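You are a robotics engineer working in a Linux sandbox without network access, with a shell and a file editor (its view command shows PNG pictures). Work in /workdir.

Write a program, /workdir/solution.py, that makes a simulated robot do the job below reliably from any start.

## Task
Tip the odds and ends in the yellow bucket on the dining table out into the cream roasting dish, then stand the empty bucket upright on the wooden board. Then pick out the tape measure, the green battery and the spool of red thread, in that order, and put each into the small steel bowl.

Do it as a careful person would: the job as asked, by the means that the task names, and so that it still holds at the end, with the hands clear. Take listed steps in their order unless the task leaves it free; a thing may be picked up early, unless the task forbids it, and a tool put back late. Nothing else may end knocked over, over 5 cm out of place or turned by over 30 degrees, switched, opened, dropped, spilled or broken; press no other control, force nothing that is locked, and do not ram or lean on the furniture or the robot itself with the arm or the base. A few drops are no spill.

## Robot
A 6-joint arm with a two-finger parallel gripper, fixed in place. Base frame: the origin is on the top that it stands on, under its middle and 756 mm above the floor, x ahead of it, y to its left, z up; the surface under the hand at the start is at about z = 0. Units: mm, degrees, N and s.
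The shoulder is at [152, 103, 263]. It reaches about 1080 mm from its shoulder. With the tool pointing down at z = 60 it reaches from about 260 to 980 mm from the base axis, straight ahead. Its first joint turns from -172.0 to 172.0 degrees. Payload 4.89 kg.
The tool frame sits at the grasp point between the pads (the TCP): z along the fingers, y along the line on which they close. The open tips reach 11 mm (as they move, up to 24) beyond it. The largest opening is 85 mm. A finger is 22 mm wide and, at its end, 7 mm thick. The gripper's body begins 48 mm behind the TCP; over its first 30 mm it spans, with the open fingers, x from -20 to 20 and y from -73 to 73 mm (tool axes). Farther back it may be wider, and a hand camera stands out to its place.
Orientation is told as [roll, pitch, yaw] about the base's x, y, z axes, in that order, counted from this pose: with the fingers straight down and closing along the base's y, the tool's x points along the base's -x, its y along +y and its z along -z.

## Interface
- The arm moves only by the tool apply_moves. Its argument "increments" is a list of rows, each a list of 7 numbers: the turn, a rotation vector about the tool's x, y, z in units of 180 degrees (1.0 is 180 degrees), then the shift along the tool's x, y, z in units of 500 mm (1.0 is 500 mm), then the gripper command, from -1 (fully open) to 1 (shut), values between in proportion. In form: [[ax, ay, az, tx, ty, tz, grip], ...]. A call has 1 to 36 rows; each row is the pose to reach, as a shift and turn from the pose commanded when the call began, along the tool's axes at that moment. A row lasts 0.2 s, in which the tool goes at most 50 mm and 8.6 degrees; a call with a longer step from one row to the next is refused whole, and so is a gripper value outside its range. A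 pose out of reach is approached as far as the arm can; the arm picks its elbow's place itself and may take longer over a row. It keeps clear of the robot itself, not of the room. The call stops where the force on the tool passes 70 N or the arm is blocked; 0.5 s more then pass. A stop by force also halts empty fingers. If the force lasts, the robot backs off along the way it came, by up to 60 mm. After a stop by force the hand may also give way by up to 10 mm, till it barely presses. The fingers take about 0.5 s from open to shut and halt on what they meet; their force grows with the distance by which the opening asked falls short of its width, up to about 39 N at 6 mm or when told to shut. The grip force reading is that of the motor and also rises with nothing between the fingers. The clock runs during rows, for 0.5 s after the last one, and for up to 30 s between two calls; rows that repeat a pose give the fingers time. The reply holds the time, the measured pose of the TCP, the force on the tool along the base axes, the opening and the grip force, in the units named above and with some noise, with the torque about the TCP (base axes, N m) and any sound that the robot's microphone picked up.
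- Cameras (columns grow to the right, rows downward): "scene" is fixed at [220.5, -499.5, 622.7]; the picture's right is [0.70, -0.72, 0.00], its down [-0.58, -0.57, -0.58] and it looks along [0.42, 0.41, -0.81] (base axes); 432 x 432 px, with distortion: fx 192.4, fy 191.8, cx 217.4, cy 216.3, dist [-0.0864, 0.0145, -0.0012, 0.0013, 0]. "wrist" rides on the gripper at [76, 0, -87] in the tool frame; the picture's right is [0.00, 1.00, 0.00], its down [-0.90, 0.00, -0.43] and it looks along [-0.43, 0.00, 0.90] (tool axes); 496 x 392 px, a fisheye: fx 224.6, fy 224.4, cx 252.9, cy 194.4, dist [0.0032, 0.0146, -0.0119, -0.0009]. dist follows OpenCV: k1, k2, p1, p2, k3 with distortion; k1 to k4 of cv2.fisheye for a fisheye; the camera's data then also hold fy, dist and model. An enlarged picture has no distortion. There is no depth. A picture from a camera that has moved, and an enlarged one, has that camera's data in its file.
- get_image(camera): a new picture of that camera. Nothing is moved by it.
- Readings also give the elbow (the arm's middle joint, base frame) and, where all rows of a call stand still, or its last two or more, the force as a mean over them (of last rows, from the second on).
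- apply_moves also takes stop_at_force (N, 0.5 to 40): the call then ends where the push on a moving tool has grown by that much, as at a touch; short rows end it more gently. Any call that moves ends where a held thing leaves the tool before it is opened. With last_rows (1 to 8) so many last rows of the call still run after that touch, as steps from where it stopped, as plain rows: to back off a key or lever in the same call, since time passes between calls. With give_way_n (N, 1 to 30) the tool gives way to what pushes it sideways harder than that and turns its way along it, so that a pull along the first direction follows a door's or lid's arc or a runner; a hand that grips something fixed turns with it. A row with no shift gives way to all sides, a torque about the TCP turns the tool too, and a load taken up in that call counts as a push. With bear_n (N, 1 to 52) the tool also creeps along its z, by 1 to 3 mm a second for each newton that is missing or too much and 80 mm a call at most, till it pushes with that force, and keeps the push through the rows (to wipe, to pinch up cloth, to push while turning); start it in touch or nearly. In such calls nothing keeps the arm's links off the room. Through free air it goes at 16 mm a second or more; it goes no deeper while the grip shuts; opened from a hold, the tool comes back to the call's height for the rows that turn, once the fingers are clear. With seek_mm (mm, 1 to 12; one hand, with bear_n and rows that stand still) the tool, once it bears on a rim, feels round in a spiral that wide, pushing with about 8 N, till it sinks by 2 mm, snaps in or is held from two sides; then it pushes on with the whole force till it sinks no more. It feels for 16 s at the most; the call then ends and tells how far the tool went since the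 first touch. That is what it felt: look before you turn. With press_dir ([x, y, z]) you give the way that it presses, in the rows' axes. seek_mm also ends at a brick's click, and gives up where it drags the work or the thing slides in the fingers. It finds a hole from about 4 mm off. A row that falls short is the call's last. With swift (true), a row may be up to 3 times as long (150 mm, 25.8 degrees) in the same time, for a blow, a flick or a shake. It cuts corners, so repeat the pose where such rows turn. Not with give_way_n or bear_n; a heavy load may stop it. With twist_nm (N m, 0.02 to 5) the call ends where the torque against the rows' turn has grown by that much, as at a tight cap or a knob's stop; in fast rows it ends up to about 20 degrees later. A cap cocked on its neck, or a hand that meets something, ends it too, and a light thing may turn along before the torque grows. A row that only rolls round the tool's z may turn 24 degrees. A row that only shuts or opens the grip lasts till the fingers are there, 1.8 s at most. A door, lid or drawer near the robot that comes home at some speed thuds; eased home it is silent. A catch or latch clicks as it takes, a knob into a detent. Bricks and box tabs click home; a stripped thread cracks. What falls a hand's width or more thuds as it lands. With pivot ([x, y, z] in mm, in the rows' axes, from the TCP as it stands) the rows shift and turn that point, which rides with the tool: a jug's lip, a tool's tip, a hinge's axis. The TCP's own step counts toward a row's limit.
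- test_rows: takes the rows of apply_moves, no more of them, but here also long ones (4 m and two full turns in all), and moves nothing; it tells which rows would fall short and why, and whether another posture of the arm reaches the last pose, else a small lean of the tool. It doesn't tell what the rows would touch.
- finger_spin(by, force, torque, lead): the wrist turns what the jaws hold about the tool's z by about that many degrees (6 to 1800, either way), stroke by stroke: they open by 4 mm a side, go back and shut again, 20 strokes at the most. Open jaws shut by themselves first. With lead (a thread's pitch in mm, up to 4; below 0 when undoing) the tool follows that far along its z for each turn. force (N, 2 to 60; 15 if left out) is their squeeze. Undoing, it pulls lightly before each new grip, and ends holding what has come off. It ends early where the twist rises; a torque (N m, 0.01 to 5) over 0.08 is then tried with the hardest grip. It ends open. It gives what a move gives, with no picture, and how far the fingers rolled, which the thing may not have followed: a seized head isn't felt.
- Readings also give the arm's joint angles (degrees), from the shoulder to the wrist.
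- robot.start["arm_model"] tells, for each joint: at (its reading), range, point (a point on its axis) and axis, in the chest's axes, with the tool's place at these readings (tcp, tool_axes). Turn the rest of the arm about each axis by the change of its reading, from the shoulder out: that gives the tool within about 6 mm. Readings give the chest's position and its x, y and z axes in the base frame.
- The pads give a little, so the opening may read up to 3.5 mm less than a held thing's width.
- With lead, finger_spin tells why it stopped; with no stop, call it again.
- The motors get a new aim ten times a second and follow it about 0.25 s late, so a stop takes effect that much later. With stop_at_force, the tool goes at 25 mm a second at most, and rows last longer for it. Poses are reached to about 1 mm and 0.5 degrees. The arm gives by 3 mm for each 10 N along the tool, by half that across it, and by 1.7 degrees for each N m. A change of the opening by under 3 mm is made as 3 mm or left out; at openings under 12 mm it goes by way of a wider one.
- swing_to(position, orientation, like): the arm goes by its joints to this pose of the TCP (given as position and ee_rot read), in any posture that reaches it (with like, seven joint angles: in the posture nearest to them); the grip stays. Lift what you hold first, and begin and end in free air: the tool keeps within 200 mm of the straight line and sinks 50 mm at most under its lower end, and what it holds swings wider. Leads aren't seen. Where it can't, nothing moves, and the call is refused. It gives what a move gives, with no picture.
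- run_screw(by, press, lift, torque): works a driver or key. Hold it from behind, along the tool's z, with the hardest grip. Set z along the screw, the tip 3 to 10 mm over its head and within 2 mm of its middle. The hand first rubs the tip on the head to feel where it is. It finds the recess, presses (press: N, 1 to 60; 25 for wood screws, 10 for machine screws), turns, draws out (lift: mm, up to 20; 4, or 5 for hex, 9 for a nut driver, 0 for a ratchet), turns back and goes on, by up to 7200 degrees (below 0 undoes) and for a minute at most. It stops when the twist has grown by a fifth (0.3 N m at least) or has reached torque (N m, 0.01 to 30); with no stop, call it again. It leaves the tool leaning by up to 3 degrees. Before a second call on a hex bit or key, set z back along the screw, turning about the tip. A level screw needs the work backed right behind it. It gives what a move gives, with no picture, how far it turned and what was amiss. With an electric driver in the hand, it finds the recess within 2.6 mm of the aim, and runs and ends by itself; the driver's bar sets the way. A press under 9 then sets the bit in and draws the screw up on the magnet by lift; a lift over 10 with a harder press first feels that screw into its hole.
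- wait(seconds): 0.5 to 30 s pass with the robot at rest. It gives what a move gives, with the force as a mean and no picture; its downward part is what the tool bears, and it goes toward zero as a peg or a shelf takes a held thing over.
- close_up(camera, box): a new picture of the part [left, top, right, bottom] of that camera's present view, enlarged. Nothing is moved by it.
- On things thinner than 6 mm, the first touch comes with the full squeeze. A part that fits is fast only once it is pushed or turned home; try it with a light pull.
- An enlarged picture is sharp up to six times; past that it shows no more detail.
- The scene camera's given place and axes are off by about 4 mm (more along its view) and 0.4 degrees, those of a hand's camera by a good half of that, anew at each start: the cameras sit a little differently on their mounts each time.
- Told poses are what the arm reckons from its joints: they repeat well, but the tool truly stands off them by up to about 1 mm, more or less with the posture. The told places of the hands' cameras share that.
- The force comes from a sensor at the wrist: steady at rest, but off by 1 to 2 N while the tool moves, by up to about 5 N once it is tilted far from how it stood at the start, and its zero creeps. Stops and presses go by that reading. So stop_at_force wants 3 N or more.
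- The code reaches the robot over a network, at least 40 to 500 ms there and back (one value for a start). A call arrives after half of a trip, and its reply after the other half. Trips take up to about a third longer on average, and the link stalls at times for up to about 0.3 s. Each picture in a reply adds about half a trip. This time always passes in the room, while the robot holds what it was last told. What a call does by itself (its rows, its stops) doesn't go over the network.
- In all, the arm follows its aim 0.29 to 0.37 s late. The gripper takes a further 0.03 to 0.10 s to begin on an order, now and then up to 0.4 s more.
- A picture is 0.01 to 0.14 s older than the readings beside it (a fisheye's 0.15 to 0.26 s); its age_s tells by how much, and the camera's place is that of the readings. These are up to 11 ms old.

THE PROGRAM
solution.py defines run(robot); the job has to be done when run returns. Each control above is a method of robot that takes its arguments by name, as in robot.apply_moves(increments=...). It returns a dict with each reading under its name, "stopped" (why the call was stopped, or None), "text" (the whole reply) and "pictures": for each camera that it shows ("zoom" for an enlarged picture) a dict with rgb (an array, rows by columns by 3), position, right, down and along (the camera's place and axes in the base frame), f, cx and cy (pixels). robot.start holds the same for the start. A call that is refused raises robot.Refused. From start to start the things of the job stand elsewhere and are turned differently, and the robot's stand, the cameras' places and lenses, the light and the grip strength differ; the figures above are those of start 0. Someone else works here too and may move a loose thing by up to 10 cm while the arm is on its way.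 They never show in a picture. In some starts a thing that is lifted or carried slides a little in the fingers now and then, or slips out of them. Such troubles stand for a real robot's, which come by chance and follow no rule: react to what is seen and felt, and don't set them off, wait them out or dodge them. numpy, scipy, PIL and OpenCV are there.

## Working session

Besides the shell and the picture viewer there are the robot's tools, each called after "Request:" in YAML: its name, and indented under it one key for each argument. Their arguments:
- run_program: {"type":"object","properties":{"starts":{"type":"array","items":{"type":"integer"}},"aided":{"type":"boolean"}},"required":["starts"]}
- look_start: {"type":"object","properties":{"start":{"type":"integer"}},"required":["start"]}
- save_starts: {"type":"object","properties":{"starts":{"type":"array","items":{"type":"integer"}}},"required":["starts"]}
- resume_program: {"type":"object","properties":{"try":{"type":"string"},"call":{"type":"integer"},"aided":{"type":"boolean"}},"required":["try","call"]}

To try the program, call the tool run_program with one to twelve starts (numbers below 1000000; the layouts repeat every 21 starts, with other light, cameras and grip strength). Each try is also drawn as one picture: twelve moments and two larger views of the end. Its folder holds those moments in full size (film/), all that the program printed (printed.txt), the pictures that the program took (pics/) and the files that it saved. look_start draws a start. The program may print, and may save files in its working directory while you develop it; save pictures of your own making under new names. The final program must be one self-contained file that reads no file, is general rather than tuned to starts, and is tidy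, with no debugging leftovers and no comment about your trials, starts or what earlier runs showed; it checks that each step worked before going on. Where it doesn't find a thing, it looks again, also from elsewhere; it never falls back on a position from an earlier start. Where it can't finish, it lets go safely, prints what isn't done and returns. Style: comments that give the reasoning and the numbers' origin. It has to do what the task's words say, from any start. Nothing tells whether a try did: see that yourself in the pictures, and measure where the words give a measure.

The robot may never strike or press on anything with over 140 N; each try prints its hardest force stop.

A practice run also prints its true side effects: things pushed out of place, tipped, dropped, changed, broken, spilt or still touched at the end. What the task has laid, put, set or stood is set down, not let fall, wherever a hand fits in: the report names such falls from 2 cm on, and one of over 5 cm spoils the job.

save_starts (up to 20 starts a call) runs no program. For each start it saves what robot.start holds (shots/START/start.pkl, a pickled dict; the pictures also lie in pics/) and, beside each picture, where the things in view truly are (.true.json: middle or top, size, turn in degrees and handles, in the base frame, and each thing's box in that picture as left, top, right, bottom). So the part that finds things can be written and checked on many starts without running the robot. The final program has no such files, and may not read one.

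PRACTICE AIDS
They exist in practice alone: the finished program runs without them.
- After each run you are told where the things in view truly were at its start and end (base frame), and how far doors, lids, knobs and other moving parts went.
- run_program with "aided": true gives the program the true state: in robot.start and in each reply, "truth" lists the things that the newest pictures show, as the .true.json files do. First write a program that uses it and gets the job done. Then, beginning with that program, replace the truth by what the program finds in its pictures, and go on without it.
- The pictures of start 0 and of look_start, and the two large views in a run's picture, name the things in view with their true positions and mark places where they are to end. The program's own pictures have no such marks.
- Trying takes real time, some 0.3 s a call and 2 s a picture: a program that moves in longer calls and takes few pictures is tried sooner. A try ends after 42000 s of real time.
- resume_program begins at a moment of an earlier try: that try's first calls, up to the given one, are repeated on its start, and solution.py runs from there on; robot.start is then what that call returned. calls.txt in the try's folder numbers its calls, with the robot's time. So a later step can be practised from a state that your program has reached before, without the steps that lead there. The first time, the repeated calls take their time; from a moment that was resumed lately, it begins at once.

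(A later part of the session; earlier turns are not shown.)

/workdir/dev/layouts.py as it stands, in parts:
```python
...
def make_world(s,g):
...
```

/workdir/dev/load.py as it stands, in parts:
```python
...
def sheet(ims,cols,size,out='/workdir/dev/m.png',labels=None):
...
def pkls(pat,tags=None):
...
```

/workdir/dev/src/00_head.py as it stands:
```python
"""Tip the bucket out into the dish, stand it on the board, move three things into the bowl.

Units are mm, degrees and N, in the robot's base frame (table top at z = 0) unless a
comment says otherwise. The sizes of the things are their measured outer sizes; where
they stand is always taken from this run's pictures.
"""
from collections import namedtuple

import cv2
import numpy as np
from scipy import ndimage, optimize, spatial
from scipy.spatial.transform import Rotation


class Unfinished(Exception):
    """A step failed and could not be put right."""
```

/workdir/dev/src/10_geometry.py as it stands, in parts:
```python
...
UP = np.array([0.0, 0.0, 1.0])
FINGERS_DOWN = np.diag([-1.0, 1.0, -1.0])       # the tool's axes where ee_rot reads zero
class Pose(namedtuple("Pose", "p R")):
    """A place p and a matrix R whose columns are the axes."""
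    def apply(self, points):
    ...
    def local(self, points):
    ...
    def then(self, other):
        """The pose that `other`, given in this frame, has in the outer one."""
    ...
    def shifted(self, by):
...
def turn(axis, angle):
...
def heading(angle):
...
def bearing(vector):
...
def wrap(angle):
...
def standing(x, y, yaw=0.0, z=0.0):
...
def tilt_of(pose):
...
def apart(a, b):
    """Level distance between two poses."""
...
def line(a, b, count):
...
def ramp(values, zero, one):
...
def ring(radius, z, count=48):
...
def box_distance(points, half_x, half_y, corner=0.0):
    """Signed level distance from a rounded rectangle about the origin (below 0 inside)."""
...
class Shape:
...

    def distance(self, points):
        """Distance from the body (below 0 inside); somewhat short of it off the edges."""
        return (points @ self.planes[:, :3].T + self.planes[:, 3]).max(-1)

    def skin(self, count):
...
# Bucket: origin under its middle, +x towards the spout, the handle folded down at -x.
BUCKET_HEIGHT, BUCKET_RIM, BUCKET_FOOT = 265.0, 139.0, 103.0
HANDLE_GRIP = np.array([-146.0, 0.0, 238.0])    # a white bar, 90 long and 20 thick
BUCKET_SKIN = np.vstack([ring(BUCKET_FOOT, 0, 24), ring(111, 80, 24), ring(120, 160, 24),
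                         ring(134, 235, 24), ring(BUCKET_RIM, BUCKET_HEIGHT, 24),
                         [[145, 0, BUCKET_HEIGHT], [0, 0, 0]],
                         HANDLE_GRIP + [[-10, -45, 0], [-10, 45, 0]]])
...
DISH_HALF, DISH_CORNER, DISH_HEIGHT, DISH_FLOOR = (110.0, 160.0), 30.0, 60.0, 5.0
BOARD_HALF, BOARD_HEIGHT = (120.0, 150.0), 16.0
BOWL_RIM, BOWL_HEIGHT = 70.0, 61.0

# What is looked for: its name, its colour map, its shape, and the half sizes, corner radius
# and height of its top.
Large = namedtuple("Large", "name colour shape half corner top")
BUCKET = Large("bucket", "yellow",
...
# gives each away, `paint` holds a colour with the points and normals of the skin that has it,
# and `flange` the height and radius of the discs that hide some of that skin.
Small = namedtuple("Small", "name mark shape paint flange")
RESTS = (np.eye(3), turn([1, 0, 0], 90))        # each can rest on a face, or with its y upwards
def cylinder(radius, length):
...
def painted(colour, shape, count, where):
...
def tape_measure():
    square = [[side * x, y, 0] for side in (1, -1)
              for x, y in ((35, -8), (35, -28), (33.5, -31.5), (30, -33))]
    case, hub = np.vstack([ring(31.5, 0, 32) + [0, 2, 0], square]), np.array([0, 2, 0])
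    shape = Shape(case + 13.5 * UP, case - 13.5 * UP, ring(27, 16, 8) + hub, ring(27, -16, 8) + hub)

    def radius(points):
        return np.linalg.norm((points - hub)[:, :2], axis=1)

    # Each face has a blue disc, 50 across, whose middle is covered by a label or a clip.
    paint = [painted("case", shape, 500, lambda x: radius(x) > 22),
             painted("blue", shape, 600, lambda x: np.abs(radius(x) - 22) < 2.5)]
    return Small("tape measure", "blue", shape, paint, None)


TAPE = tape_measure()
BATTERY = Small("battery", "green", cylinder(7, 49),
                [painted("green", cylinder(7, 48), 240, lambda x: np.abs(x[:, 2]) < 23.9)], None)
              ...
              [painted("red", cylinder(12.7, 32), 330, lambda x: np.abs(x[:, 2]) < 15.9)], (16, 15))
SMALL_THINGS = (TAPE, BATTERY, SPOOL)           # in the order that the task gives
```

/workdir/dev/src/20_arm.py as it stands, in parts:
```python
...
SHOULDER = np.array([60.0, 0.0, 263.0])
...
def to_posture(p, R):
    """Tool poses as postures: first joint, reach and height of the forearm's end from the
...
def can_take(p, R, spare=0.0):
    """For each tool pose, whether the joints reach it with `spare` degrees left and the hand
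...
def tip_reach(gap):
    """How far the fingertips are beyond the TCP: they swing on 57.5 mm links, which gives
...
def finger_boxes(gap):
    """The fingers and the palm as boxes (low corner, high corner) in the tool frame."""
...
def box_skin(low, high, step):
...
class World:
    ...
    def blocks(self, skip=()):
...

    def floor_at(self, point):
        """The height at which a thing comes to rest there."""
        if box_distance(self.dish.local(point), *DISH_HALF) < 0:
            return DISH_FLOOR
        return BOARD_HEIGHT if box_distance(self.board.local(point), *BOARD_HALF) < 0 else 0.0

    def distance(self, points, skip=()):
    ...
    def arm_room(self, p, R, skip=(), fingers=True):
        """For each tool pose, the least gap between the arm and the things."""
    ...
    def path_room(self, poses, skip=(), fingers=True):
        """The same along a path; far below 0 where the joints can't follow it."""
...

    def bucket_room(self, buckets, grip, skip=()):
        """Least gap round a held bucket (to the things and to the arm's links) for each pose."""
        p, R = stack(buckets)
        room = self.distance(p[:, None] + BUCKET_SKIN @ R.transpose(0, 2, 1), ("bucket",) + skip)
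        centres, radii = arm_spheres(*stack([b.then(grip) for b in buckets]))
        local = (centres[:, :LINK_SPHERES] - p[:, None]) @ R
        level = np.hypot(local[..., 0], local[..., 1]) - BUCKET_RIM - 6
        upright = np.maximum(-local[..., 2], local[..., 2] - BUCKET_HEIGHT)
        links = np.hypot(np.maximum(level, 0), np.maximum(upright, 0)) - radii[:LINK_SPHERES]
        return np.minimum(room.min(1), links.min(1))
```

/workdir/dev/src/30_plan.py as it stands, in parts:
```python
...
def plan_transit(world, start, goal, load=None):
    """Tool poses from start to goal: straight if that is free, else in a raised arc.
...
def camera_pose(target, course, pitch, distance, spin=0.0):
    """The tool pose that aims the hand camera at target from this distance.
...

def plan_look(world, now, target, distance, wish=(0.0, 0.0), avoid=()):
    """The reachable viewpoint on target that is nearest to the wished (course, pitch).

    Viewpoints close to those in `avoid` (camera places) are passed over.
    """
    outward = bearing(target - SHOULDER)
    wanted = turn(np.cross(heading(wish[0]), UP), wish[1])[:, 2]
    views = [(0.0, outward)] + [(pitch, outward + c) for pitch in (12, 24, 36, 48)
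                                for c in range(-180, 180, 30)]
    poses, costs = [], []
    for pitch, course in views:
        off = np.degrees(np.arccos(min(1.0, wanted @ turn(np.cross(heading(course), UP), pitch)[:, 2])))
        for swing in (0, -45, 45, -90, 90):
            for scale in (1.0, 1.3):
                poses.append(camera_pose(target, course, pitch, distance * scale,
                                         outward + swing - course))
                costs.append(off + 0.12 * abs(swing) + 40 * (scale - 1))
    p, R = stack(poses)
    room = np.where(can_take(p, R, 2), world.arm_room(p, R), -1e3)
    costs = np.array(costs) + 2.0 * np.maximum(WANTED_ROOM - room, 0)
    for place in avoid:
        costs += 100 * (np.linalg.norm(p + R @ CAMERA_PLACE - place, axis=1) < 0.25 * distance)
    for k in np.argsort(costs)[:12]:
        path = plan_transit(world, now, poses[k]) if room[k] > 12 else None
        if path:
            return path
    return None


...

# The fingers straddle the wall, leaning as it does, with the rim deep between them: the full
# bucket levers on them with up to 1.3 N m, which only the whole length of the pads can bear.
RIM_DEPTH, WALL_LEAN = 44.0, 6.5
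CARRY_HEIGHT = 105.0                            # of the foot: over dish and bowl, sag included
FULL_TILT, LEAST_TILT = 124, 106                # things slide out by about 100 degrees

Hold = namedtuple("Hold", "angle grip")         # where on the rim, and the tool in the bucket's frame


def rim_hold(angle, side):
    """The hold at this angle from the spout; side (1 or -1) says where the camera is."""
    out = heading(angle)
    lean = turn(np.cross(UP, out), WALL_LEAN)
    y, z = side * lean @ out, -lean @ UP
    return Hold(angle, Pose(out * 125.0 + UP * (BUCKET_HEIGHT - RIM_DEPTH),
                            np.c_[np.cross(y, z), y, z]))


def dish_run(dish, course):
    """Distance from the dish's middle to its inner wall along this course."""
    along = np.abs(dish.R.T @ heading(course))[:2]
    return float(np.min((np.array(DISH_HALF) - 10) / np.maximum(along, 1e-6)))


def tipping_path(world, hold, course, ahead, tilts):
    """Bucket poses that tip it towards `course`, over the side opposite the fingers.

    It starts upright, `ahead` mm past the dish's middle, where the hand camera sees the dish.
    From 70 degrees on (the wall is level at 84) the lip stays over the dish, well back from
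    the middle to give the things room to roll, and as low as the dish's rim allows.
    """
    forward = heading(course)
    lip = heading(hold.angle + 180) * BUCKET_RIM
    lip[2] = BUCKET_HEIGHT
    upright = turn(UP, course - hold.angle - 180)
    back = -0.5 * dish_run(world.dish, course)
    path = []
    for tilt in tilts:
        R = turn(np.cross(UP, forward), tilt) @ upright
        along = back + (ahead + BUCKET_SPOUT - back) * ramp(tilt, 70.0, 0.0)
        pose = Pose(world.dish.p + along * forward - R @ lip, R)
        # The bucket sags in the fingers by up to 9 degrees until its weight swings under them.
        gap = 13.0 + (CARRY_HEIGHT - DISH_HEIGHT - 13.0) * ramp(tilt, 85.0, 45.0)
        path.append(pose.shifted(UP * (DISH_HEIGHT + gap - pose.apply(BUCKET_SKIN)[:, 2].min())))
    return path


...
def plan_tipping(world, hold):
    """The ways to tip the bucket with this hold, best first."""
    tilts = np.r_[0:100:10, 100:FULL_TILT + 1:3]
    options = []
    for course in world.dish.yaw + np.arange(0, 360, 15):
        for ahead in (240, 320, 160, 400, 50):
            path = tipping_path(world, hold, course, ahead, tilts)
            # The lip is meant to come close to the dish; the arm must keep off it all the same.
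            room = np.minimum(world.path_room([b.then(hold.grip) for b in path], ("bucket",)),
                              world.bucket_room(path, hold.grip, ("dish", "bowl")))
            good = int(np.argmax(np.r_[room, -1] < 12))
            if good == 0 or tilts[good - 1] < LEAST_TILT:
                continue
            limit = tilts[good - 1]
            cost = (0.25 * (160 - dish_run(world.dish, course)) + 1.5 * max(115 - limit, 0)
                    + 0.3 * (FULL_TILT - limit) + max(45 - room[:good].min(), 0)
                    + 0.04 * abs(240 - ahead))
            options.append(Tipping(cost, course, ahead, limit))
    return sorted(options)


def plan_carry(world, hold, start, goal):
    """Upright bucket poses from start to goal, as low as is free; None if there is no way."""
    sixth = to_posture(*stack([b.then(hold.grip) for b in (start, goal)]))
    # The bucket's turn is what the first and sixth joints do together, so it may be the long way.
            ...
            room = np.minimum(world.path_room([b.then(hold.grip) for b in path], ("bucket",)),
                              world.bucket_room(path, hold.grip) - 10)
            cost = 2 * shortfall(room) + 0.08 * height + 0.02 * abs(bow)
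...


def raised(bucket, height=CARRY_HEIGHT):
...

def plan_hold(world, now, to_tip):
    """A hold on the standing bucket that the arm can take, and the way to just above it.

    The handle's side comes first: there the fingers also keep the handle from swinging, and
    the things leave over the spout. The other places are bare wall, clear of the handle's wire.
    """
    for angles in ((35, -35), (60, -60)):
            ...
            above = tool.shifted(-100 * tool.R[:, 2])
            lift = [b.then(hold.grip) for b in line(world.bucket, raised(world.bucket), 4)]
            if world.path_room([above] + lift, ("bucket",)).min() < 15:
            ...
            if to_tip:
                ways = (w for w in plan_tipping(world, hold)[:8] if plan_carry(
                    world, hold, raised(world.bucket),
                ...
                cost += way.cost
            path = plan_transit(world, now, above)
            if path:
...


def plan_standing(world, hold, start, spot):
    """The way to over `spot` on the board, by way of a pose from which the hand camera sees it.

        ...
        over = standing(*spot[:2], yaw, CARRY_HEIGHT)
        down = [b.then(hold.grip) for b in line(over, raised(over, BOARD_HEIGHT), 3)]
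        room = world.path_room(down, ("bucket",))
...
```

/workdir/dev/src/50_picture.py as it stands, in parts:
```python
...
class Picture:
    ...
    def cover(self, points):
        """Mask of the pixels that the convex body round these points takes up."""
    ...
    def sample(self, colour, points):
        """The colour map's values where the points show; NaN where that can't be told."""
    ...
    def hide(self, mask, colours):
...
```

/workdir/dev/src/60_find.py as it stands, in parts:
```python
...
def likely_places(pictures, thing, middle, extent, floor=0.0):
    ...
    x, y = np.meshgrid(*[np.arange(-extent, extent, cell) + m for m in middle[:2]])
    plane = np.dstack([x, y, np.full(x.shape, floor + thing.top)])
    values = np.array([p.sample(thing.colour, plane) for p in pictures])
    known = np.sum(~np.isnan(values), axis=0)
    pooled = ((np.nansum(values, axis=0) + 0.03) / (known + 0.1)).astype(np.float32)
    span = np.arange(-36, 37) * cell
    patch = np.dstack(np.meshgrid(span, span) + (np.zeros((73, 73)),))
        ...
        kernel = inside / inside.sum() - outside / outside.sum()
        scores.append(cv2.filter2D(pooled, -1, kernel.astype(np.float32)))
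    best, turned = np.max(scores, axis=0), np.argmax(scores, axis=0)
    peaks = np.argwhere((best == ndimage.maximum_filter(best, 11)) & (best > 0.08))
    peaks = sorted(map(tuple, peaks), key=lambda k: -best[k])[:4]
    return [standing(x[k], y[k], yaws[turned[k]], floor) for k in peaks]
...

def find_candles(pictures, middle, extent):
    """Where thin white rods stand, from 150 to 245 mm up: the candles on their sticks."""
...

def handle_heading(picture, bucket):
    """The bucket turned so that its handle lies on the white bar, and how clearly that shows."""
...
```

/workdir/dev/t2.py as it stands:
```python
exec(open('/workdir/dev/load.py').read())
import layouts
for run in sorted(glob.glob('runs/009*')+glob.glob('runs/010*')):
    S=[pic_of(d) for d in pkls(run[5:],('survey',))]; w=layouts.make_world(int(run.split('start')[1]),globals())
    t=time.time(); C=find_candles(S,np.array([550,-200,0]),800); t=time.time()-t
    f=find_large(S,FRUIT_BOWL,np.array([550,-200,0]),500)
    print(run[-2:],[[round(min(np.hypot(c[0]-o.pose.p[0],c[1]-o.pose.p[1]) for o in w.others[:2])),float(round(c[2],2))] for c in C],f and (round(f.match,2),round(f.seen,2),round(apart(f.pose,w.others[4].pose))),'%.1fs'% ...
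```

```bash
cd /workdir; python3 - <<'E'
f='dev/src/60_find.py'; s=open(f).read()
a=s.index('def find_candles'); b=s.index('def handle_heading')
s=s[:a]+'''def pooled(pictures, colour, points):
    """The mean of a colour over the pictures that show each point; near 0 where none does."""
    values = np.array([p.sample(colour, points) for p in pictures])
    return (np.nansum(values, axis=0) + 0.03) / (np.sum(~np.isnan(values), axis=0) + 0.1)


def find_candles(pictures, middle, extent):
    """Where a white rod, from 150 to 245 mm up, stands over a brass foot that is 84 across."""
    x, y = np.meshgrid(*[np.arange(-extent, extent, 7.0) + m for m in middle[:2]])
    rod = np.mean([pooled(pictures, "cream", np.dstack([x, y, np.full(x.shape, z)]))
                   for z in np.linspace(150, 245, 5)], axis=0)
    brass = pooled(pictures, "yellow", np.dstack([x, y, np.full(x.shape, 10.0)]))
    foot = ndimage.uniform_filter(brass, 9) - ndimage.uniform_filter(brass, 21)
    score = ndimage.gaussian_filter(rod * foot, 1.0)
    peaks = (score == ndimage.maximum_filter(score, 15)) & (score > 0.04)
    return list(zip(x[peaks], y[peaks], score[peaks]))


'''+s[b:]
s=s.replace('''    plane = np.dstack([x, y, np.full(x.shape, floor + thing.top)])
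    values = np.array([p.sample(thing.colour, plane) for p in pictures])
    known = np.sum(~np.isnan(values), axis=0)
    pooled = ((np.nansum(values, axis=0) + 0.03) / (known + 0.1)).astype(np.float32)
''','''    plane = pooled(pictures, thing.colour, np.dstack([x, y, np.full(x.shape, floor + thing.top)]))
''').replace("cv2.filter2D(pooled, -1, kernel.astype(np.float32))","cv2.filter2D(plane, -1, kernel)")
s=s.replace("    peaks = sorted(","    peaks = sorted(")
open(f,'w').write(s)
E
python3 - <<'E'
s=open('/workdir/dev/t2.py').read()
s=s.replace("    t=time.time(); C=","    for p in S: p.hide(p.cover(w.bucket.apply(BUCKET_SKIN)),('cream','yellow'))\n    t=time.time(); C=").replace(",f and (round(f.match,2),round(f.seen,2),round(apart(f.pose,w.others[4].pose)))","")
open('/workdir/dev/t2.py','w').write(s)
E
python3 dev/t2.py
```

```text
t0 [[913, 0.05], [1, 0.29], [297, 0.06], [4, 0.24]] 0.1s
22 [[1165, 0.07], [2, 0.32], [311, 0.05], [4, 0.24]] 0.1s
23 [[1168, 0.06], [697, 0.06], [422, 0.06], [1, 0.19], [11, 0.3]] 0.1s
24 [[4, 0.16], [12, 0.21], [265, 0.11], [338, 0.13], [361, 0.12], [1093, 0.1], [1172, 0.04], [1296, 0.08], [1337, 0.08], [1464, 0.06]] 0.1s
25 [[1202, 0.06], [909, 0.04], [317, 0.06], [9, 0.28], [265, 0.05], [5, 0.25], [690, 0.04]] 0.1s
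26 [[1131, 0.06], [697, 0.05], [1, 0.33], [4, 0.3], [691, 0.04]] 0.1s
27 [[1201, 0.07], [312, 0.07], [1, 0.26], [263, 0.05], [217, 0.04], [4, 0.21]] 0.1s
28 [[1130, 0.05], [1131, 0.06], [888, 0.05], [1, 0.33], [4, 0.33]] 0.1s
29 [[1202, 0.06], [936, 0.04], [322, 0.08], [1, 0.26], [263, 0.09], [319, 0.05], [4, 0.2]] 0.1s
30 [[1132, 0.06], [400, 0.06], [332, 0.08], [6, 0.24], [257, 0.08], [5, 0.22]] 0.1s
31 [[1202, 0.06], [582, 0.04], [917, 0.05], [402, 0.06], [317, 0.11], [1, 0.25], [257, 0.14], [319, 0.1], [4, 0.15]] 0.1s
32 [[1173, 0.05], [730, 0.05], [930, 0.06], [312, 0.06], [1, 0.29], [273, 0.04], [4, 0.31]] 0.1s
34 [[1132, 0.05], [1205, 0.04], [332, 0.07], [390, 0.05], [1, 0.26], [250, 0.06], [4, 0.21]] 0.1s
```

```bash
cd /workdir; sed -i 's/gaussian_filter(rod \* foot, 1.0)/gaussian_filter(ramp(rod, 0.45, 0.75) * foot, 1.0)/' dev/src/60_find.py; python3 dev/t2.py
```

```text
t0 [[1, 0.29], [4, 0.24]] 0.1s
22 [[2, 0.31], [5, 0.23]] 0.1s
23 [[697, 0.07], [1, 0.2], [11, 0.32]] 0.1s
24 [[204, 0.04], [4, 0.17], [12, 0.22], [336, 0.11], [361, 0.1], [1470, 0.05]] 0.1s
25 [[9, 0.28], [5, 0.26]] 0.1s
26 [[697, 0.07], [1, 0.33], [4, 0.31]] 0.1s
27 [[1, 0.27], [217, 0.04], [4, 0.22]] 0.1s
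28 [[1, 0.33], [4, 0.34]] 0.1s
29 [[1, 0.27], [5, 0.2]] 0.1s
30 [[6, 0.25], [5, 0.22]] 0.1s
31 [[1, 0.26], [243, 0.07], [317, 0.09], [4, 0.16]] 0.1s
32 [[734, 0.06], [1, 0.3], [4, 0.32]] 0.1s
34 [[1, 0.27], [4, 0.21]] 0.1s
```

```bash
cd /workdir; sed -i 's/(score > 0.04)/(score > 0.12)/; s/list(zip(x\[peaks\], y\[peaks\], score\[peaks\]))/list(zip(x[peaks], y[peaks]))/' dev/src/60_find.py; cat dev/x.py | head -60; cut -c1-200 runs/012_start34/log.txt | tail -32; cut -c1-170 runs/010_start28/log.txt | sed -n 30,44p
```

```text
def run(robot):
    robot=_Spy(robot); arm=Arm(robot); w=World()
    def tp(n,d=0):
        t=robot.truth[n]; return standing(*t['centre'][:2],t['yaw']+d)
    out=[]
    def pic(tag):
        robot.tag=tag; arm.picture(); b=robot.truth['bucket']
        out.append('%s:%d/g%.0f/h%.0f'%(tag,b['tilt'],arm.gap,robot.truth.get('bucket handle',{}).get('now',0)))
    arm.follow([arm.pose.shifted(UP*max(450-arm.pose.p[2],0))])
    arm.follow(plan_transit(w,arm.pose,camera_pose(SHOULDER*[1,1,0]+500*heading(-35),-35,0,630))); pic('s')
    w.bucket,w.dish,w.board,w.bowl=tp('bucket',90),tp('roasting dish'),tp('bread board'),tp('prep bowl')
    B=tp('bucket'); B0=standing(304,-332,-45)
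    for (x,y),r,h in (((297,127),22,265),((509,340),22,265),((297,127),45,60),((509,340),45,60),((764,127),140,105)):
        p=B.apply(B0.local([x,y,0])); w.others.append(post(p[0],p[1],r,h))
    hold,path=plan_hold(w,arm.pose,True); arm.opening=50; arm.follow(path); pic('above')
    t=arm.feel(w.bucket.then(hold.grip),8)
    arm.set_fingers(0); pic('gripped'); out.append('%s G%.0f d%s'%(t,arm.reply['grip_force'],w.bucket.local(tp('bucket').p)[:2].round()))
    arm.follow([raised(w.bucket).then(hold.grip)],0.5); pic('lifted')
    def tools(path): return [b.then(hold.grip) for b in path]
    start=raised(w.bucket)
    for way in plan_tipping(w,hold):
        hov=tipping_path(w,hold,way.course,way.ahead,[0])[0]
        path=plan_carry(w,hold,start,hov)
        if path: break
    arm.follow(tools(path),0.7); pic('hover'); start=hov
    T=lambda t: tools(tipping_path(w,hold,way.course,way.ahead,t))
    arm.follow(T(np.linspace(0,70,8)),0.7); pic('t70')
    for a,b in ((70,90),(90,100),(100,108),(108,way.limit)):
        arm.follow(T(np.linspace(a,b,5)),0.25); pic('t%d'%b)
    arm.follow(T(np.linspace(way.limit,70,12)),0.6); arm.follow(T(np.linspace(70,0,8)),0.8); pic('emptied')
    print(' '.join(out))
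2 t 2.8 follow rows 8 p [517.7, -183.6, 449.7] F [0.6, -0.3, -0.2] gap 85.1 0.1
4 t 6.5 follow rows 11 p [507.4, -314.4, 524.4] F [1.5, -0.2, -0.2] gap 85.1 0.1
5 get_image s pic
7 t 13.7 follow rows 12 p [438.1, -308.2, 320.4] F [1.0, 0.1, 0.1] gap 50.0 0.1
8 get_image above pic
10 t 20.0 feel rows 22 p [427.2, -310.2, 220.5] F [0.9, 0.0, 0.9] gap 50.0 0.0
11 t 22.0 set_fingers rows 3 p [427.0, -310.3, 220.9] F [-0.8, -0.4, 2.5] gap 14.1 25.6
12 get_image gripped pic
14 t 26.1 follow rows 11 p [426.9, -309.8, 326.7] F [0.4, 0.7, -6.4] gap 15.2 25.6
15 get_image lifted pic
17 t 30.7 follow rows 10 p [518.8, -373.9, 325.0] F [1.1, 0.3, -6.5] gap 15.2 25.0
18 get_image hover pic
20 t 36.8 follow rows 21 p [843.4, -366.1, 373.4] F [1.6, 1.2, -5.5] gap 6.8 24.2
21 get_image t70 pic
23 t 43.0 follow rows 17 p [758.3, -370.2, 336.8] F [1.7, 1.3, -5.0] gap 7.2 24.5
24 get_image t90 pic
26 t 47.3 follow rows 12 p [711.8, -370.2, 339.7] F [2.9, 0.9, -2.2] gap 6.8 24.9 heard: thud
27 get_image t100 pic
29 t 51.3 follow rows 10 p [675.3, -369.7, 336.9] F [2.3, 1.2, -1.8] gap 6.8 24.6
30 get_image t108 pic
32 t 54.9 follow rows 8 p [656.0, -370.8, 333.1] F [2.7, 0.1, -2.2] gap 6.8 24.6
33 get_image t112 pic
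35 t 60.2 follow rows 16 p [844.2, -366.9, 374.6] F [0.2, 1.2, -2.9] gap 6.8 24.8
37 t 66.3 follow rows 19 p [518.5, -375.3, 327.4] F [0.2, -0.3, -3.4] gap 6.8 24.7
38 get_image emptied pic
29 get_image emptied pic
30 t 79.8 follow rows 19 p [494.9, -93.8, 334.1] F [0.0, -0.6, -4.3] gap 23.5
31 get_image board pic
32 t 83.2 follow rows 11 p [626.0, 16.4, 332.8] F [0.0, -0.1, -4.5] gap 23.5
33 get_image over pic
34 t 85.9 follow rows 8 p [626.6, 16.1, 275.3] F [0.9, 0.0, -1.0] gap 23.5
35 t 90.1 feel rows 20 p [626.7, 16.3, 247.8] F [0.5, 0.2, -1.5] gap 23.2 STOP stopped in row 17: the force on the tool changed by as much as was asked; the commanded pos
36 get_image down pic
37 t 92.0 set_fingers rows 3 p [626.4, 15.9, 248.0] F [-0.3, 0.2, -0.3] gap 54.8
38 t 94.9 follow<withdraw rows 10 p [635.2, 22.9, 347.3] F [0.2, 0.2, -0.2] gap 54.8
39 t 100.8 follow<look rows 25 p [568.7, -78.3, 474.5] F [0.4, -0.6, -0.4] gap 54.8
40 get_image stood pic<look
41 t 105.8 follow<look rows 19 p [913.2, -249.7, 200.2] F [0.1, -0.3, 0.3] gap 84.8
42 get_image bowl pic<look
43 close_up bowl close_up
```

```bash
cd /workdir; tail -n2 runs/012*/printed.txt; cat > dev/t2.py <<'E'
exec(open('/workdir/dev/load.py').read())
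ims=[];lab=[]
for r in('012_start22','012_start34'):
    D=list(pkls(r,('lifted','hover','t70','emptied')))
    ims+=[d['data']['rgb'] for d in D]; lab+=[d['name']+d['tag'] for d in D]
sheet(ims,4,400,labels=lab)
E
python3 dev/t2.py
```

```text
==> runs/012_start22/printed.txt <==
s:0/g85/h93 above:0/g50/h93 gripped:0/g14/h93 False G27 d[-12.  -4.] lifted:2/g14/h93 hover:2/g14/h93 t70:70/g14/h93 t90:83/g15/h93 t100:93/g15/h93 t108:102/g15/h85 t121:114/g15/h71 emptied:1/g14/h93

==> runs/012_start34/printed.txt <==
s:0/g85/h93 above:0/g50/h93 gripped:0/g14/h93 False G26 d[-11.  -4.] lifted:4/g15/h93 hover:3/g15/h93 t70:71/g7/h93 t90:91/g7/h92 t100:101/g7/h87 t108:109/g7/h76 t112:113/g7/h72 emptied:6/g7/h93
```

View /workdir/dev/m.png

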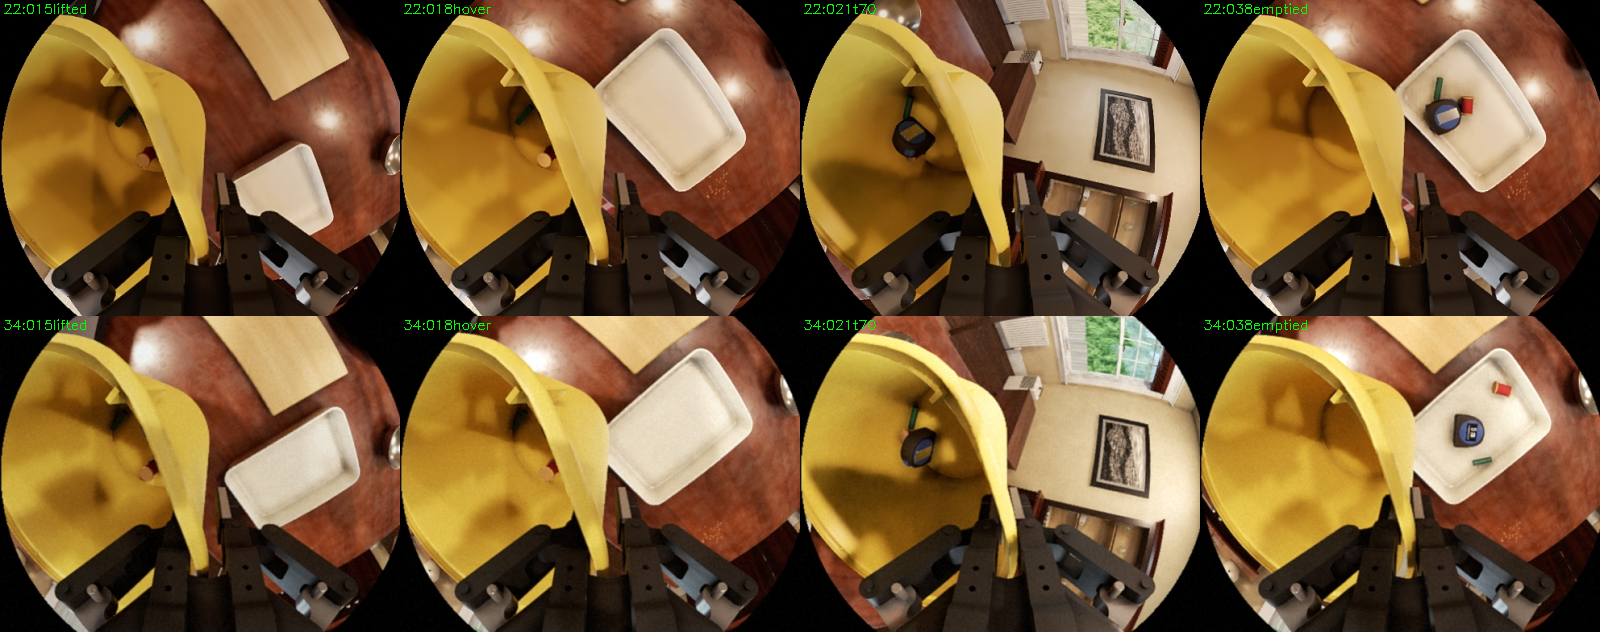

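```bash
cd /workdir; python3 - <<'E'
f='dev/src/30_plan.py'; s=open(f).read()
s=s.replace('def plan_look(world, now, target, distance, wish=(0.0, 0.0), avoid=()):','def plan_look(world, now, target, distance, wish=(0.0, 0.0), avoid=(), load=None):')
s=s.replace("plan_transit(world, now, poses[k]) if room[k] > 12","plan_transit(world, now, poses[k], load) if room[k] > 12")
a=s.index("# The fingers straddle the wall"); b=s.index("def dish_run")
s=s[:a]+'''# The fingers straddle the wall, leaning as it does, with the rim deep between them: the full
# bucket levers on them with up to 1.3 N m, which only the whole length of the fingers can bear.
RIM_DEPTH, WALL_LEAN = 44.0, 6.5
PLAY, SAG = 7.0, 3.0                            # degrees that it may rock in them, and usually hangs
CARRY_HEIGHT = 115.0                            # of the foot: over dish and bowl, play included
FULL_TILT, LEAST_TILT = 124, 112                # things slide out by 102 degrees, plus the play

# Where on the rim, the tool in the bucket's frame, and the bucket's skin at both ends of the play.
Hold = namedtuple("Hold", "angle grip skin")


def rocked(angle, grip, by):
    """The bucket turned about the fingers, so that its far side rises by this many degrees."""
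    R = turn(np.cross(UP, heading(angle)), by)
    return Pose(grip.p - R @ grip.p, R)


def rim_hold(angle, side):
    """The hold at this angle from the spout; side (1 or -1) says where the camera is."""
    out = heading(angle)
    lean = turn(np.cross(UP, out), WALL_LEAN)
    y, z = side * lean @ out, -lean @ UP
    grip = Pose(out * (BUCKET_RIM - 1) + UP * BUCKET_HEIGHT + RIM_DEPTH * z, np.c_[np.cross(y, z), y, z])
    return Hold(angle, grip, np.vstack([rocked(angle, grip, by).apply(BUCKET_SKIN)
                                        for by in (-PLAY, PLAY)]))


def tool_poses(hold, buckets):
    return [bucket.then(hold.grip) for bucket in buckets]


'''+s[b:]
s=s.replace("BUCKET_SPOUT","BUCKET_RIM")
s=s.replace('''        # The bucket sags in the fingers by up to 9 degrees until its weight swings under them.
        gap = 13.0 + (CARRY_HEIGHT - DISH_HEIGHT - 13.0) * ramp(tilt, 85.0, 45.0)
        path.append(pose.shifted(UP * (DISH_HEIGHT + gap - pose.apply(BUCKET_SKIN)[:, 2].min())))
''','''        lowest = np.interp(tilt, (45, 85), (CARRY_HEIGHT + hold.skin[:, 2].min(), DISH_HEIGHT + 12))
        path.append(pose.shifted(UP * (lowest - pose.apply(hold.skin)[:, 2].min())))
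''')
s=s.replace("[b.then(hold.grip) for b in path]","tool_poses(hold, path)").replace("[b.then(hold.grip) for b in (start, goal)]","tool_poses(hold, (start, goal))")
s=s.replace("[b.then(hold.grip) for b in line(world.bucket, raised(world.bucket), 4)]","tool_poses(hold, line(world.bucket, raised(world.bucket), 4))")
s=s.replace("[b.then(hold.grip) for b in line(over, raised(over, BOARD_HEIGHT), 3)]","tool_poses(hold, line(over, raised(over, BOARD_HEIGHT), 3))")
s=s.replace("bucket_room(path, hold.grip, ","bucket_room(path, hold, ").replace("bucket_room(path, hold.grip) - 10","bucket_room(path, hold)")
s=s.replace("tilts = np.r_[0:100:10, 100:FULL_TILT + 1:3]","tilts = np.r_[0:101:10, 106:FULL_TILT + 1:3]")
s=s.replace('''            cost = (0.25 * (160 - dish_run(world.dish, course)) + 1.5 * max(115 - limit, 0)
                    + 0.3 * (FULL_TILT - limit) + max(45 - room[:good].min(), 0)
                    + 0.04 * abs(240 - ahead))''','''            # Along the dish the things have most room, and don't run into a corner.
            askew = 90 - abs(wrap(2 * (course - world.dish.yaw))) / 2
            cost = (0.2 * askew + 1.5 * max(118 - limit, 0) + 0.3 * (FULL_TILT - limit)
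                    + max(40 - room[:good].min(), 0) + 0.04 * abs(240 - ahead))''')
s=s.replace('''    The handle's side comes first: there the fingers also keep the handle from swinging, and
    the things leave over the spout. The other places are bare wall, clear of the handle's wire.
''','''    The places are bare wall, between the spout and the handle's pivots. The folded handle
    then hangs under the lip, and swings away from the things as they leave.
''')
s=s.replace('''def plan_hold(world, now, to_tip):''','''def plan_approach(world, hold, start):
    """The best way to tip that can be got to from start, and the carry there; or None."""
    for way in plan_tipping(world, hold)[:12]:
        path = plan_carry(world, hold, start, tipping_path(world, hold, way.course, way.ahead, [0])[0])
        if path:
            return way, path
    return None


def plan_hold(world, now, to_tip):''')
a=s.index("                ways = (w for w"); b=s.index("            path = plan_transit(world, now, above)")
s=s[:a]+'''                approach = plan_approach(world, hold, raised(world.bucket))
                if approach is None:
                    continue
                cost += approach[0].cost
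'''+s[b:]
open(f,'w').write(s)
f='dev/src/20_arm.py'; s=open(f).read()
s=s.replace("def bucket_room(self, buckets, grip, skip=()):","def bucket_room(self, buckets, hold, skip=()):").replace("p[:, None] + BUCKET_SKIN @","p[:, None] + hold.skin @").replace("[b.then(grip) for b in buckets]","[b.then(hold.grip) for b in buckets]")
s=s.replace('''    def floor_at(self, point):
        """The height at which a thing comes to rest there."""
        if box_distance(self.dish.local(point), *DISH_HALF) < 0:
            return DISH_FLOOR
        return BOARD_HEIGHT if box_distance(self.board.local(point), *BOARD_HALF) < 0 else 0.0
''','''    def in_dish(self, point):
        return box_distance(self.dish.local(point), *DISH_HALF) < 0

    def in_bowl(self, point):
        return np.hypot(*(point - self.bowl.p)[:2]) < BOWL_RIM - 8

    def on_board(self, point):
        return box_distance(self.board.local(point), *BOARD_HALF) < 0

    def floor_at(self, point):
        """The height of the level floor under a point."""
        return DISH_FLOOR if self.in_dish(point) else BOARD_HEIGHT * self.on_board(point)

    def heights(self, points):
        """The height of whatever is uppermost at these points, with dish and bowl hollow."""
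        tops = [block.top * (box_distance(block.pose.local(points), block.half_x, block.half_y,
                                          block.corner) < 0)
                for block in self.blocks(("dish", "bowl"))]
        tops.append(np.interp(box_distance(self.dish.local(points), *DISH_HALF, DISH_CORNER),
                              *DISH_SECTION, right=0))
        tops.append(np.interp(np.linalg.norm(self.bowl.local(points)[..., :2], axis=-1),
                              *BOWL_SECTION, right=0))
        return np.max(tops, axis=0)
''')
open(f,'w').write(s)
f='dev/src/10_geometry.py'; s=open(f).read()
s=s.replace('''BOWL_RIM, BOWL_HEIGHT = 70.0, 61.0
''','''BOWL_RIM, BOWL_HEIGHT = 70.0, 61.0
# Their insides: heights against the distance from the dish's outer edge, and the bowl's radius.
DISH_SECTION = (-12, -5, 0), (DISH_FLOOR, DISH_HEIGHT, DISH_HEIGHT)
BOWL_SECTION = (30, 54, 66, BOWL_RIM), (3, 23, BOWL_HEIGHT, BOWL_HEIGHT)
''')
s=s.replace('''    def distance(self, points):
        """Distance from the body (below 0 inside); somewhat short of it off the edges."""
        return (points @ self.planes[:, :3].T + self.planes[:, 3]).max(-1)
''','''    def heights(self, pose, points):
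        """The height of the body's top over these points, when it lies so; 0 beside it."""
        normals = self.planes[:, :3] @ pose.R.T
        rise = np.copysign(np.maximum(np.abs(normals[:, 2]), 1e-6), normals[:, 2])
        z = pose.p[2] - ((points - pose.p)[..., :2] @ normals[:, :2].T + self.planes[:, 3]) / rise
        top, bottom = z[..., rise > 0].min(-1), z[..., rise < 0].max(-1)
        return np.where(top > bottom, top, 0.0)
''')
s=s.replace('''# and `flange` the height and radius of the discs that hide some of that skin.
Small = namedtuple("Small", "name mark shape paint flange")''','''# `flange` the height and radius of the discs that hide some of that skin.
Small = namedtuple("Small", "name mark shape paint flange pinches")
# A place to grip: its middle, the line of closing, the width, and by how many degrees the
# fingers may be off that line and still turn the thing square as they shut.
Pinch = namedtuple("Pinch", "middle axis width leeway")''')
s=s.replace('''    return Small("tape measure", "blue", shape, paint, None)''','''    x, y, z = np.eye(3)
    return Small("tape measure", "blue", shape, paint, None,
                 [Pinch(0 * y, y, 66.5, 21), Pinch(-12 * y, x, 70, 16), Pinch(0 * y, z, 32, 21)])


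def roller(name, colour, radius, length, sleeve, flange):
    """A round thing; `sleeve` gives the radius and length of its coloured part."""
    paint = painted(colour, cylinder(*sleeve), 300, lambda x: np.abs(x[:, 2]) < sleeve[1] / 2 - 0.1)
    across = [Pinch(0 * UP, heading(a), 2 * radius, 21) for a in range(0, 180, 10)]
    # End to end it would topple out of line long before its diagonal lay between the pads.
    endwise = Pinch(0 * UP, UP, length, 0.3 * np.degrees(np.arctan(2 * radius / length)))
    return Small(name, colour, cylinder(radius, length), [paint], flange, across + [endwise])''')
a=s.index('BATTERY = Small'); b=s.index('SMALL_THINGS =')
s=s[:a]+'''BATTERY = roller("battery", "green", 7, 49, (7, 48), None)
SPOOL = roller("spool", "red", 15, 40, (12.7, 32), (16, 15))
'''+s[b:]
open(f,'w').write(s)
f='dev/src/00_head.py'; s=open(f).read()
s=s.replace("from collections import namedtuple\n","from collections import namedtuple\nfrom functools import lru_cache\n"); open(f,'w').write(s)
E
cat > dev/src/35_grasp.py <<'E'
# ---------------------------------------------------------------- planning with the small things

MARGINS = (8, 6, 4, 3, 2)                       # sideways; places are known to 2 or 3 mm
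HOVER = 85.0                                    # this far back, the tips are over any rim


class Ground:
    """A map of heights in 1 mm cells round a place, widened by each of the margins."""

    def __init__(self, world, middle, things):
        self.corner = middle[:2] - 130
        cells = np.dstack(np.meshgrid(*[c + np.arange(260.0) for c in self.corner], 0, indexing="ij"))
        height = np.max([world.heights(cells)] + [t.shape.heights(pose, cells) for t, pose in things], 0)
        self.widened = {m: cv2.dilate(height, cv2.getStructuringElement(cv2.MORPH_ELLIPSE, (2 * m + 1,) * 2))
                        for m in MARGINS + (0,)}
        self.crowding = ndimage.gaussian_filter(height, 20)

    def cells(self, points):
        index = np.rint(points[..., :2] - self.corner).astype(int).clip(0, 259)
        return index[..., 0], index[..., 1]

    def headroom(self, points, margin):
        """By how much each set of points could be lowered."""
        return (points[..., 2] - self.widened[margin][self.cells(points)]).min(-1)


@lru_cache(maxsize=None)
def hand_skin(gap):
    """Points on fingers and palm at a whole-numbered gap, closest together at the tips."""
    return np.vstack([box_skin(low, high, 4 if high[2] > 0 else 12) for low, high in finger_boxes(gap)])


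def attitudes(yaws, leans, courses):
    """Fingers-down attitudes, as (lean, R); the courses of the leans count from each yaw."""
    return [(lean, turn(np.cross(heading(yaw + course), UP), lean) @ turn(UP, yaw) @ FINGERS_DOWN)
            for lean in leans for yaw in yaws for course in (courses if lean else [0])]


def arm_costs(world, place, turns):
    """What speaks against the arm's posture for each attitude at a place and back from it."""
    R = np.array(turns * 2)
    p = place - np.repeat([0, HOVER], len(turns))[:, None] * R[:, :, 2]
    room = np.where(can_take(p, R, 1), world.arm_room(p, R, ("dish", "bowl", "board"), False), -1)
    costs = np.where(room > 3, 0.8 * np.maximum(25 - room, 0), np.inf)
    return (costs + 0.02 * np.abs(np.degrees(to_posture(p, R)[:, 5]))).reshape(2, -1).max(0)


def level_yaw(pose):
    """The course of whichever of the thing's z and y lies flatter: the pinches are square to it."""
    return bearing(pose.R[:, 2] if abs(pose.R[2, 2]) < 0.7 else pose.R[:, 1])


# `held` is the thing's pose in the tool frame once the fingers have turned it square.
Grasp = namedtuple("Grasp", "cost tool opening width held")


def seat_fingers(ground, skin, middle, R, width, least):
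    """The best (cost, tool, opening) for this attitude, or None where the fingers don't fit.

    `skin` is the thing's surface about the pinch's middle, along the tool's axes.
    """
    beyond = np.array([9, 7, 5.5, 4, 2.5])      # how far the shut tips reach past the middle
    options = []
    for shift in (0, -4, 4, -8, 8):
        sides = skin[np.abs(skin[:, 0] - shift) < 14, 1]
        for margin in (m for m in MARGINS if m >= least):
            opening = min(round(np.ptp(sides)) + 2 * max(margin, 4), 85)
            places = middle + np.c_[np.full(5, shift), np.full(5, (sides.min() + sides.max()) / 2),
                                    beyond - tip_reach(width)] @ R.T
            hand = np.vstack([hand_skin(opening), hand_skin(round(width))]) @ R.T
            free = ground.headroom(places[:, None] + hand, margin) > 1.2
            if free.any() and opening - np.ptp(sides) > 2 * least:
                k, spare = free.argmax(), min(margin, (opening - np.ptp(sides)) / 2)
                cost = 0.5 * abs(shift) + 40 / spare + 0.5 * (beyond[0] - beyond[k]) + 6 * (k == 4)
                options.append((cost, Pose(places[k], R), opening))
                break
    return min(options, key=lambda o: o[0], default=None)


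def plan_grasps(world, ground, thing, pose, least):
    """The best few grasps that leave the fingers `least` mm to all sides, best first."""
    leans, turns = zip(*attitudes(level_yaw(pose) + np.arange(0, 360, 10), (0, 8, 16, 26, 36),
                                  (0, 90, 180, 270)))
    axes = np.array([pose.R @ pinch.axis for pinch in thing.pinches])
    askew = (np.degrees(np.arccos(np.abs(np.array(turns)[:, :, 1] @ axes.T).clip(0, 1)))
             / [pinch.leeway for pinch in thing.pinches])
    costs = (np.where(askew.min(1) < 1, 10 * askew.min(1), np.inf) + 0.2 * np.array(leans)
             + arm_costs(world, pose.p + 12 * UP, list(turns)))
    skin = pose.apply(np.vstack([thing.shape.skin(400)[0], thing.shape.corners]))
    grasps = []
    for k in np.argsort(costs)[:np.isfinite(costs).sum()]:
        if len(grasps) >= 10 and costs[k] > min(g.cost for g in grasps) + 5:
            break
        pinch, R = thing.pinches[askew[k].argmin()], turns[k]
        middle, axis = pose.apply(pinch.middle), axes[askew[k].argmin()]
        seat = seat_fingers(ground, (skin - middle) @ R, middle, R, pinch.width, least)
        if seat:
            cost, tool, opening = seat
            square = Rotation.from_rotvec(np.cross(axis, R[:, 1]) * np.sign(axis @ R[:, 1])).as_matrix()
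            held = Pose(tool.local(middle) * [1, 0, 1], R.T @ square @ pose.R)
            grasps.append(Grasp(costs[k] + cost, tool, opening, pinch.width,
                                held.shifted(-held.R @ pinch.middle)))
    return sorted(grasps, key=lambda g: g.cost)[:10]


def plan_drag(world, ground, thing, pose):
    """How to get a hemmed-in thing into the open with the shut fingers pressed on its top.

    Returns the tool's pose at the touch and the stroke, or None.
    """
    strokes = [45 * heading(level_yaw(pose) + a) for a in range(0, 360, 30)]
    # A lying round thing follows the fingers along its axis; across it, it rolls off under them.
    rolls = thing is not TAPE and abs(pose.R[2, 2]) < 0.7
    stroke = min(strokes, key=lambda s: ground.crowding[ground.cells(pose.p + s)]
                 + 0.2 * rolls * np.linalg.norm(np.cross(s, pose.R[:, 2])))
    leans, turns = zip(*attitudes(level_yaw(pose) + np.arange(0, 360, 45), (0, 12, 24), (0, 90, 180, 270)))
    costs = 0.3 * np.array(leans) + arm_costs(world, pose.p + 30 * UP, list(turns))
    top = np.r_[pose.p[:2], thing.shape.heights(pose, pose.p)]
    options = []
    for k in np.flatnonzero(np.isfinite(costs)):
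        hand = hand_skin(0) @ turns[k].T
        # A leaning hand touches with the edge of its tips, so that edge goes on the thing's top.
        edge = hand[hand[:, 2] < hand[:, 2].min() + 0.5].mean(0)
        for aside in (0, 5, 10):
            place = top + aside * stroke / 45 - edge
            sweep = place + np.linspace(0, 1, 5)[:, None, None] * stroke + hand
            margin = next((m for m in MARGINS if ground.headroom(sweep, m).min() > 2), None)
            if margin:
                options.append((costs[k] + 40 / margin + 0.3 * aside, Pose(place, turns[k])))
    return (min(options, key=lambda o: o[0])[1], stroke) if options else None


def plan_release(world, ground, thing, grasp):
    """(cost, tool pose) that brings the held thing lowest into the bowl, or None.

    The fingers must have room there to open by 4 mm each and to be drawn out.
    """
    outward = bearing(world.bowl.p - SHOULDER)
    options = [(lean, turn(np.cross(heading(outward + course), UP), lean)
                @ turn(UP, outward + yaw) @ FINGERS_DOWN)
               for lean in (0, 10, 18, 26, 34, 42, 50) for yaw in range(0, 360, 30)
               for course in ((0, -30, 30, -90, 90, 180) if lean else [0])]
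    costs = arm_costs(world, world.bowl.p + 50 * UP, [R for _, R in options])
    costs += [0.15 * lean for lean, _ in options]
    spots = world.bowl.p + np.vstack([np.zeros(3), ring(8, 0, 6), ring(18, 0, 12), ring(28, 0, 16),
                                      ring(38, 0, 20)])
    spots = spots[np.linalg.norm(spots - world.bowl.p, axis=1) < BOWL_RIM - thing.shape.radius - 5]
    body = grasp.held.apply(np.vstack([thing.shape.skin(200)[0], thing.shape.corners])) - grasp.held.p
    hand = hand_skin(round(min(grasp.width + 8, 85))) - grasp.held.p
    best = None
    for k in np.argsort(costs)[:min(np.isfinite(costs).sum(), 90)]:
        R = options[k][1]
        touch = -ground.headroom(spots[:, None] + body @ R.T, 0)
        height = np.maximum(touch, 1 - ground.headroom(spots[:, None] + hand @ R.T, 3))
        # Low is good, and better still where the thing itself touches down and has no way to fall.
        cost = costs[k] + height + 0.7 * (height - touch)
        j = cost.argmin()
        if best is None or cost[j] < best[0]:
            best = cost[j], Pose(spots[j] + height[j] * UP - R @ grasp.held.p, R)
    return best


E
cat > dev/t.py <<'E'
exec(open('/workdir/dev/load.py').read())
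import layouts
for s in range(21):
    w=layouts.make_world(s,globals()); t=time.time()
    now=camera_pose([500,-250,0],-30,0,630)
    try:
        look=plan_look(w,now,w.bucket.p+[0,0,265],300)
        hold,path=plan_hold(w,look[-1],True)
        way,c=plan_approach(w,hold,raised(w.bucket)); hov=c[-1]
        st=plan_standing(w,hold,hov,w.board.p)
        o='%d %d cost %.0f askew %.0f ahead %d lim %d z %d st %d z %d %.1fs'%(s,hold.angle,way.cost,90-abs(wrap(2*(way.course-w.dish.yaw)))/2,way.ahead,way.limit,max(b.p[2] for b in c),apart(st[0][-1],st[1]),max(b.p[2] for b in st[0]),time.time()-t)
        w.bucket=raised(st[1],16); t=time.time()
        pose=w.dish.then(standing(10,20,33,21)); G=plan_grasps(w,Ground(w,pose.p,[]),TAPE,pose,2); t1=time.time()-t
        gb=Ground(w,w.bowl.p,[]); R=[(plan_release(w,gb,TAPE,g),g) for g in G]; r,g=min(((r,g) for r,g in R if r),key=lambda o:o[0][0]*.6+o[1].cost)
        print(o,'| tape g %.0f lean %.0f rel %.0f lean %.0f z %.0f tilt %.0f room %.0f %.1f %.1fs'%(g.cost,180-tilt_of(g.tool),r[0],180-tilt_of(r[1]),r[1].then(g.held).p[2],tilt_of(r[1].then(g.held)),w.path_room([r[1]],('bowl',),False)[0],t1,time.time()-t))
    except Exception as e: print(s,'FAIL',repr(e))
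E
python3 dev/t.py
```

```text
0 -35 cost 4 askew 15 ahead 240 lim 121 z 115 st 170 z 115 5.3s | tape g 6 lean 0 rel 30 lean 0 z 30 tilt 0 room 21 0.3 1.5s
1 FAIL ValueError('min() iterable argument is empty')
2 -35 cost 9 askew 45 ahead 240 lim 124 z 115 st 170 z 115 5.2s | tape g 6 lean 0 rel 33 lean 10 z 31 tilt 10 room 44 0.4 1.5s
3 35 cost 15 askew 75 ahead 240 lim 124 z 115 st 170 z 115 4.2s | tape g 6 lean 0 rel 30 lean 0 z 30 tilt 0 room 82 0.4 1.5s
4 -35 cost 0 askew 0 ahead 240 lim 124 z 115 st 170 z 115 5.1s | tape g 6 lean 0 rel 33 lean 10 z 31 tilt 10 room 41 0.3 1.4s
5 -35 cost 6 askew 30 ahead 240 lim 124 z 115 st 169 z 115 5.3s | tape g 6 lean 0 rel 30 lean 0 z 30 tilt 0 room 40 0.3 1.5s
6 -35 cost 2 askew 0 ahead 240 lim 118 z 115 st 170 z 115 5.1s | tape g 6 lean 0 rel 30 lean 0 z 30 tilt 0 room 38 0.3 1.4s
7 -35 cost 2 askew 0 ahead 240 lim 118 z 115 st 170 z 115 5.2s | tape g 6 lean 0 rel 33 lean 10 z 31 tilt 10 room 25 0.3 1.5s
8 -35 cost 0 askew 0 ahead 240 lim 124 z 115 st 170 z 115 5.1s | tape g 6 lean 0 rel 30 lean 0 z 30 tilt 0 room 71 0.3 1.4s
9 -35 cost 9 askew 45 ahead 240 lim 124 z 115 st 169 z 115 5.1s | tape g 6 lean 0 rel 30 lean 0 z 30 tilt 0 room 26 0.3 1.4s
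10 -35 cost 9 askew 45 ahead 240 lim 124 z 115 st 170 z 115 5.2s | tape g 6 lean 0 rel 35 lean 26 z 30 tilt 26 room 18 0.3 1.4s
11 -35 cost 7 askew 30 ahead 240 lim 121 z 115 st 170 z 115 5.5s | tape g 8 lean 0 rel 45 lean 34 z 33 tilt 34 room 11 0.3 1.4s
12 -35 cost 1 askew 0 ahead 240 lim 121 z 115 st 170 z 115 5.0s | tape g 6 lean 0 rel 31 lean 0 z 30 tilt 0 room 45 0.3 1.4s
13 -35 cost 14 askew 60 ahead 240 lim 118 z 115 st 170 z 115 5.0s | tape g 6 lean 0 rel 43 lean 10 z 31 tilt 10 room 0 0.3 1.3s
14 -35 cost 1 askew 0 ahead 240 lim 121 z 115 st 170 z 115 5.1s | tape g 6 lean 0 rel 34 lean 10 z 31 tilt 10 room 24 0.3 1.4s
15 -35 cost 8 askew 30 ahead 240 lim 118 z 115 st 170 z 115 4.9s | tape g 8 lean 0 rel 35 lean 26 z 30 tilt 26 room 24 0.3 1.3s
16 -35 cost 0 askew 0 ahead 240 lim 124 z 115 st 170 z 115 5.1s | tape g 6 lean 0 rel 30 lean 0 z 30 tilt 0 room 59 0.3 1.5s
17 -35 cost 0 askew 0 ahead 240 lim 124 z 115 st 170 z 115 5.5s | tape g 6 lean 0 rel 32 lean 10 z 29 tilt 10 room 35 0.3 1.6s
18 -35 cost 1 askew 0 ahead 240 lim 121 z 115 st 170 z 115 5.5s | tape g 6 lean 0 rel 31 lean 0 z 30 tilt 0 room 16 0.3 1.5s
19 -35 cost 6 askew 30 ahead 240 lim 124 z 115 st 169 z 115 6.9s | tape g 6 lean 0 rel 30 lean 0 z 30 tilt 0 room 26 0.3 1.5s
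20 -35 cost 1 askew 0 ahead 240 lim 121 z 115 st 170 z 115 5.3s | tape g 6 lean 0 rel 33 lean 10 z 30 tilt 10 room 27 0.3 1.5s
```

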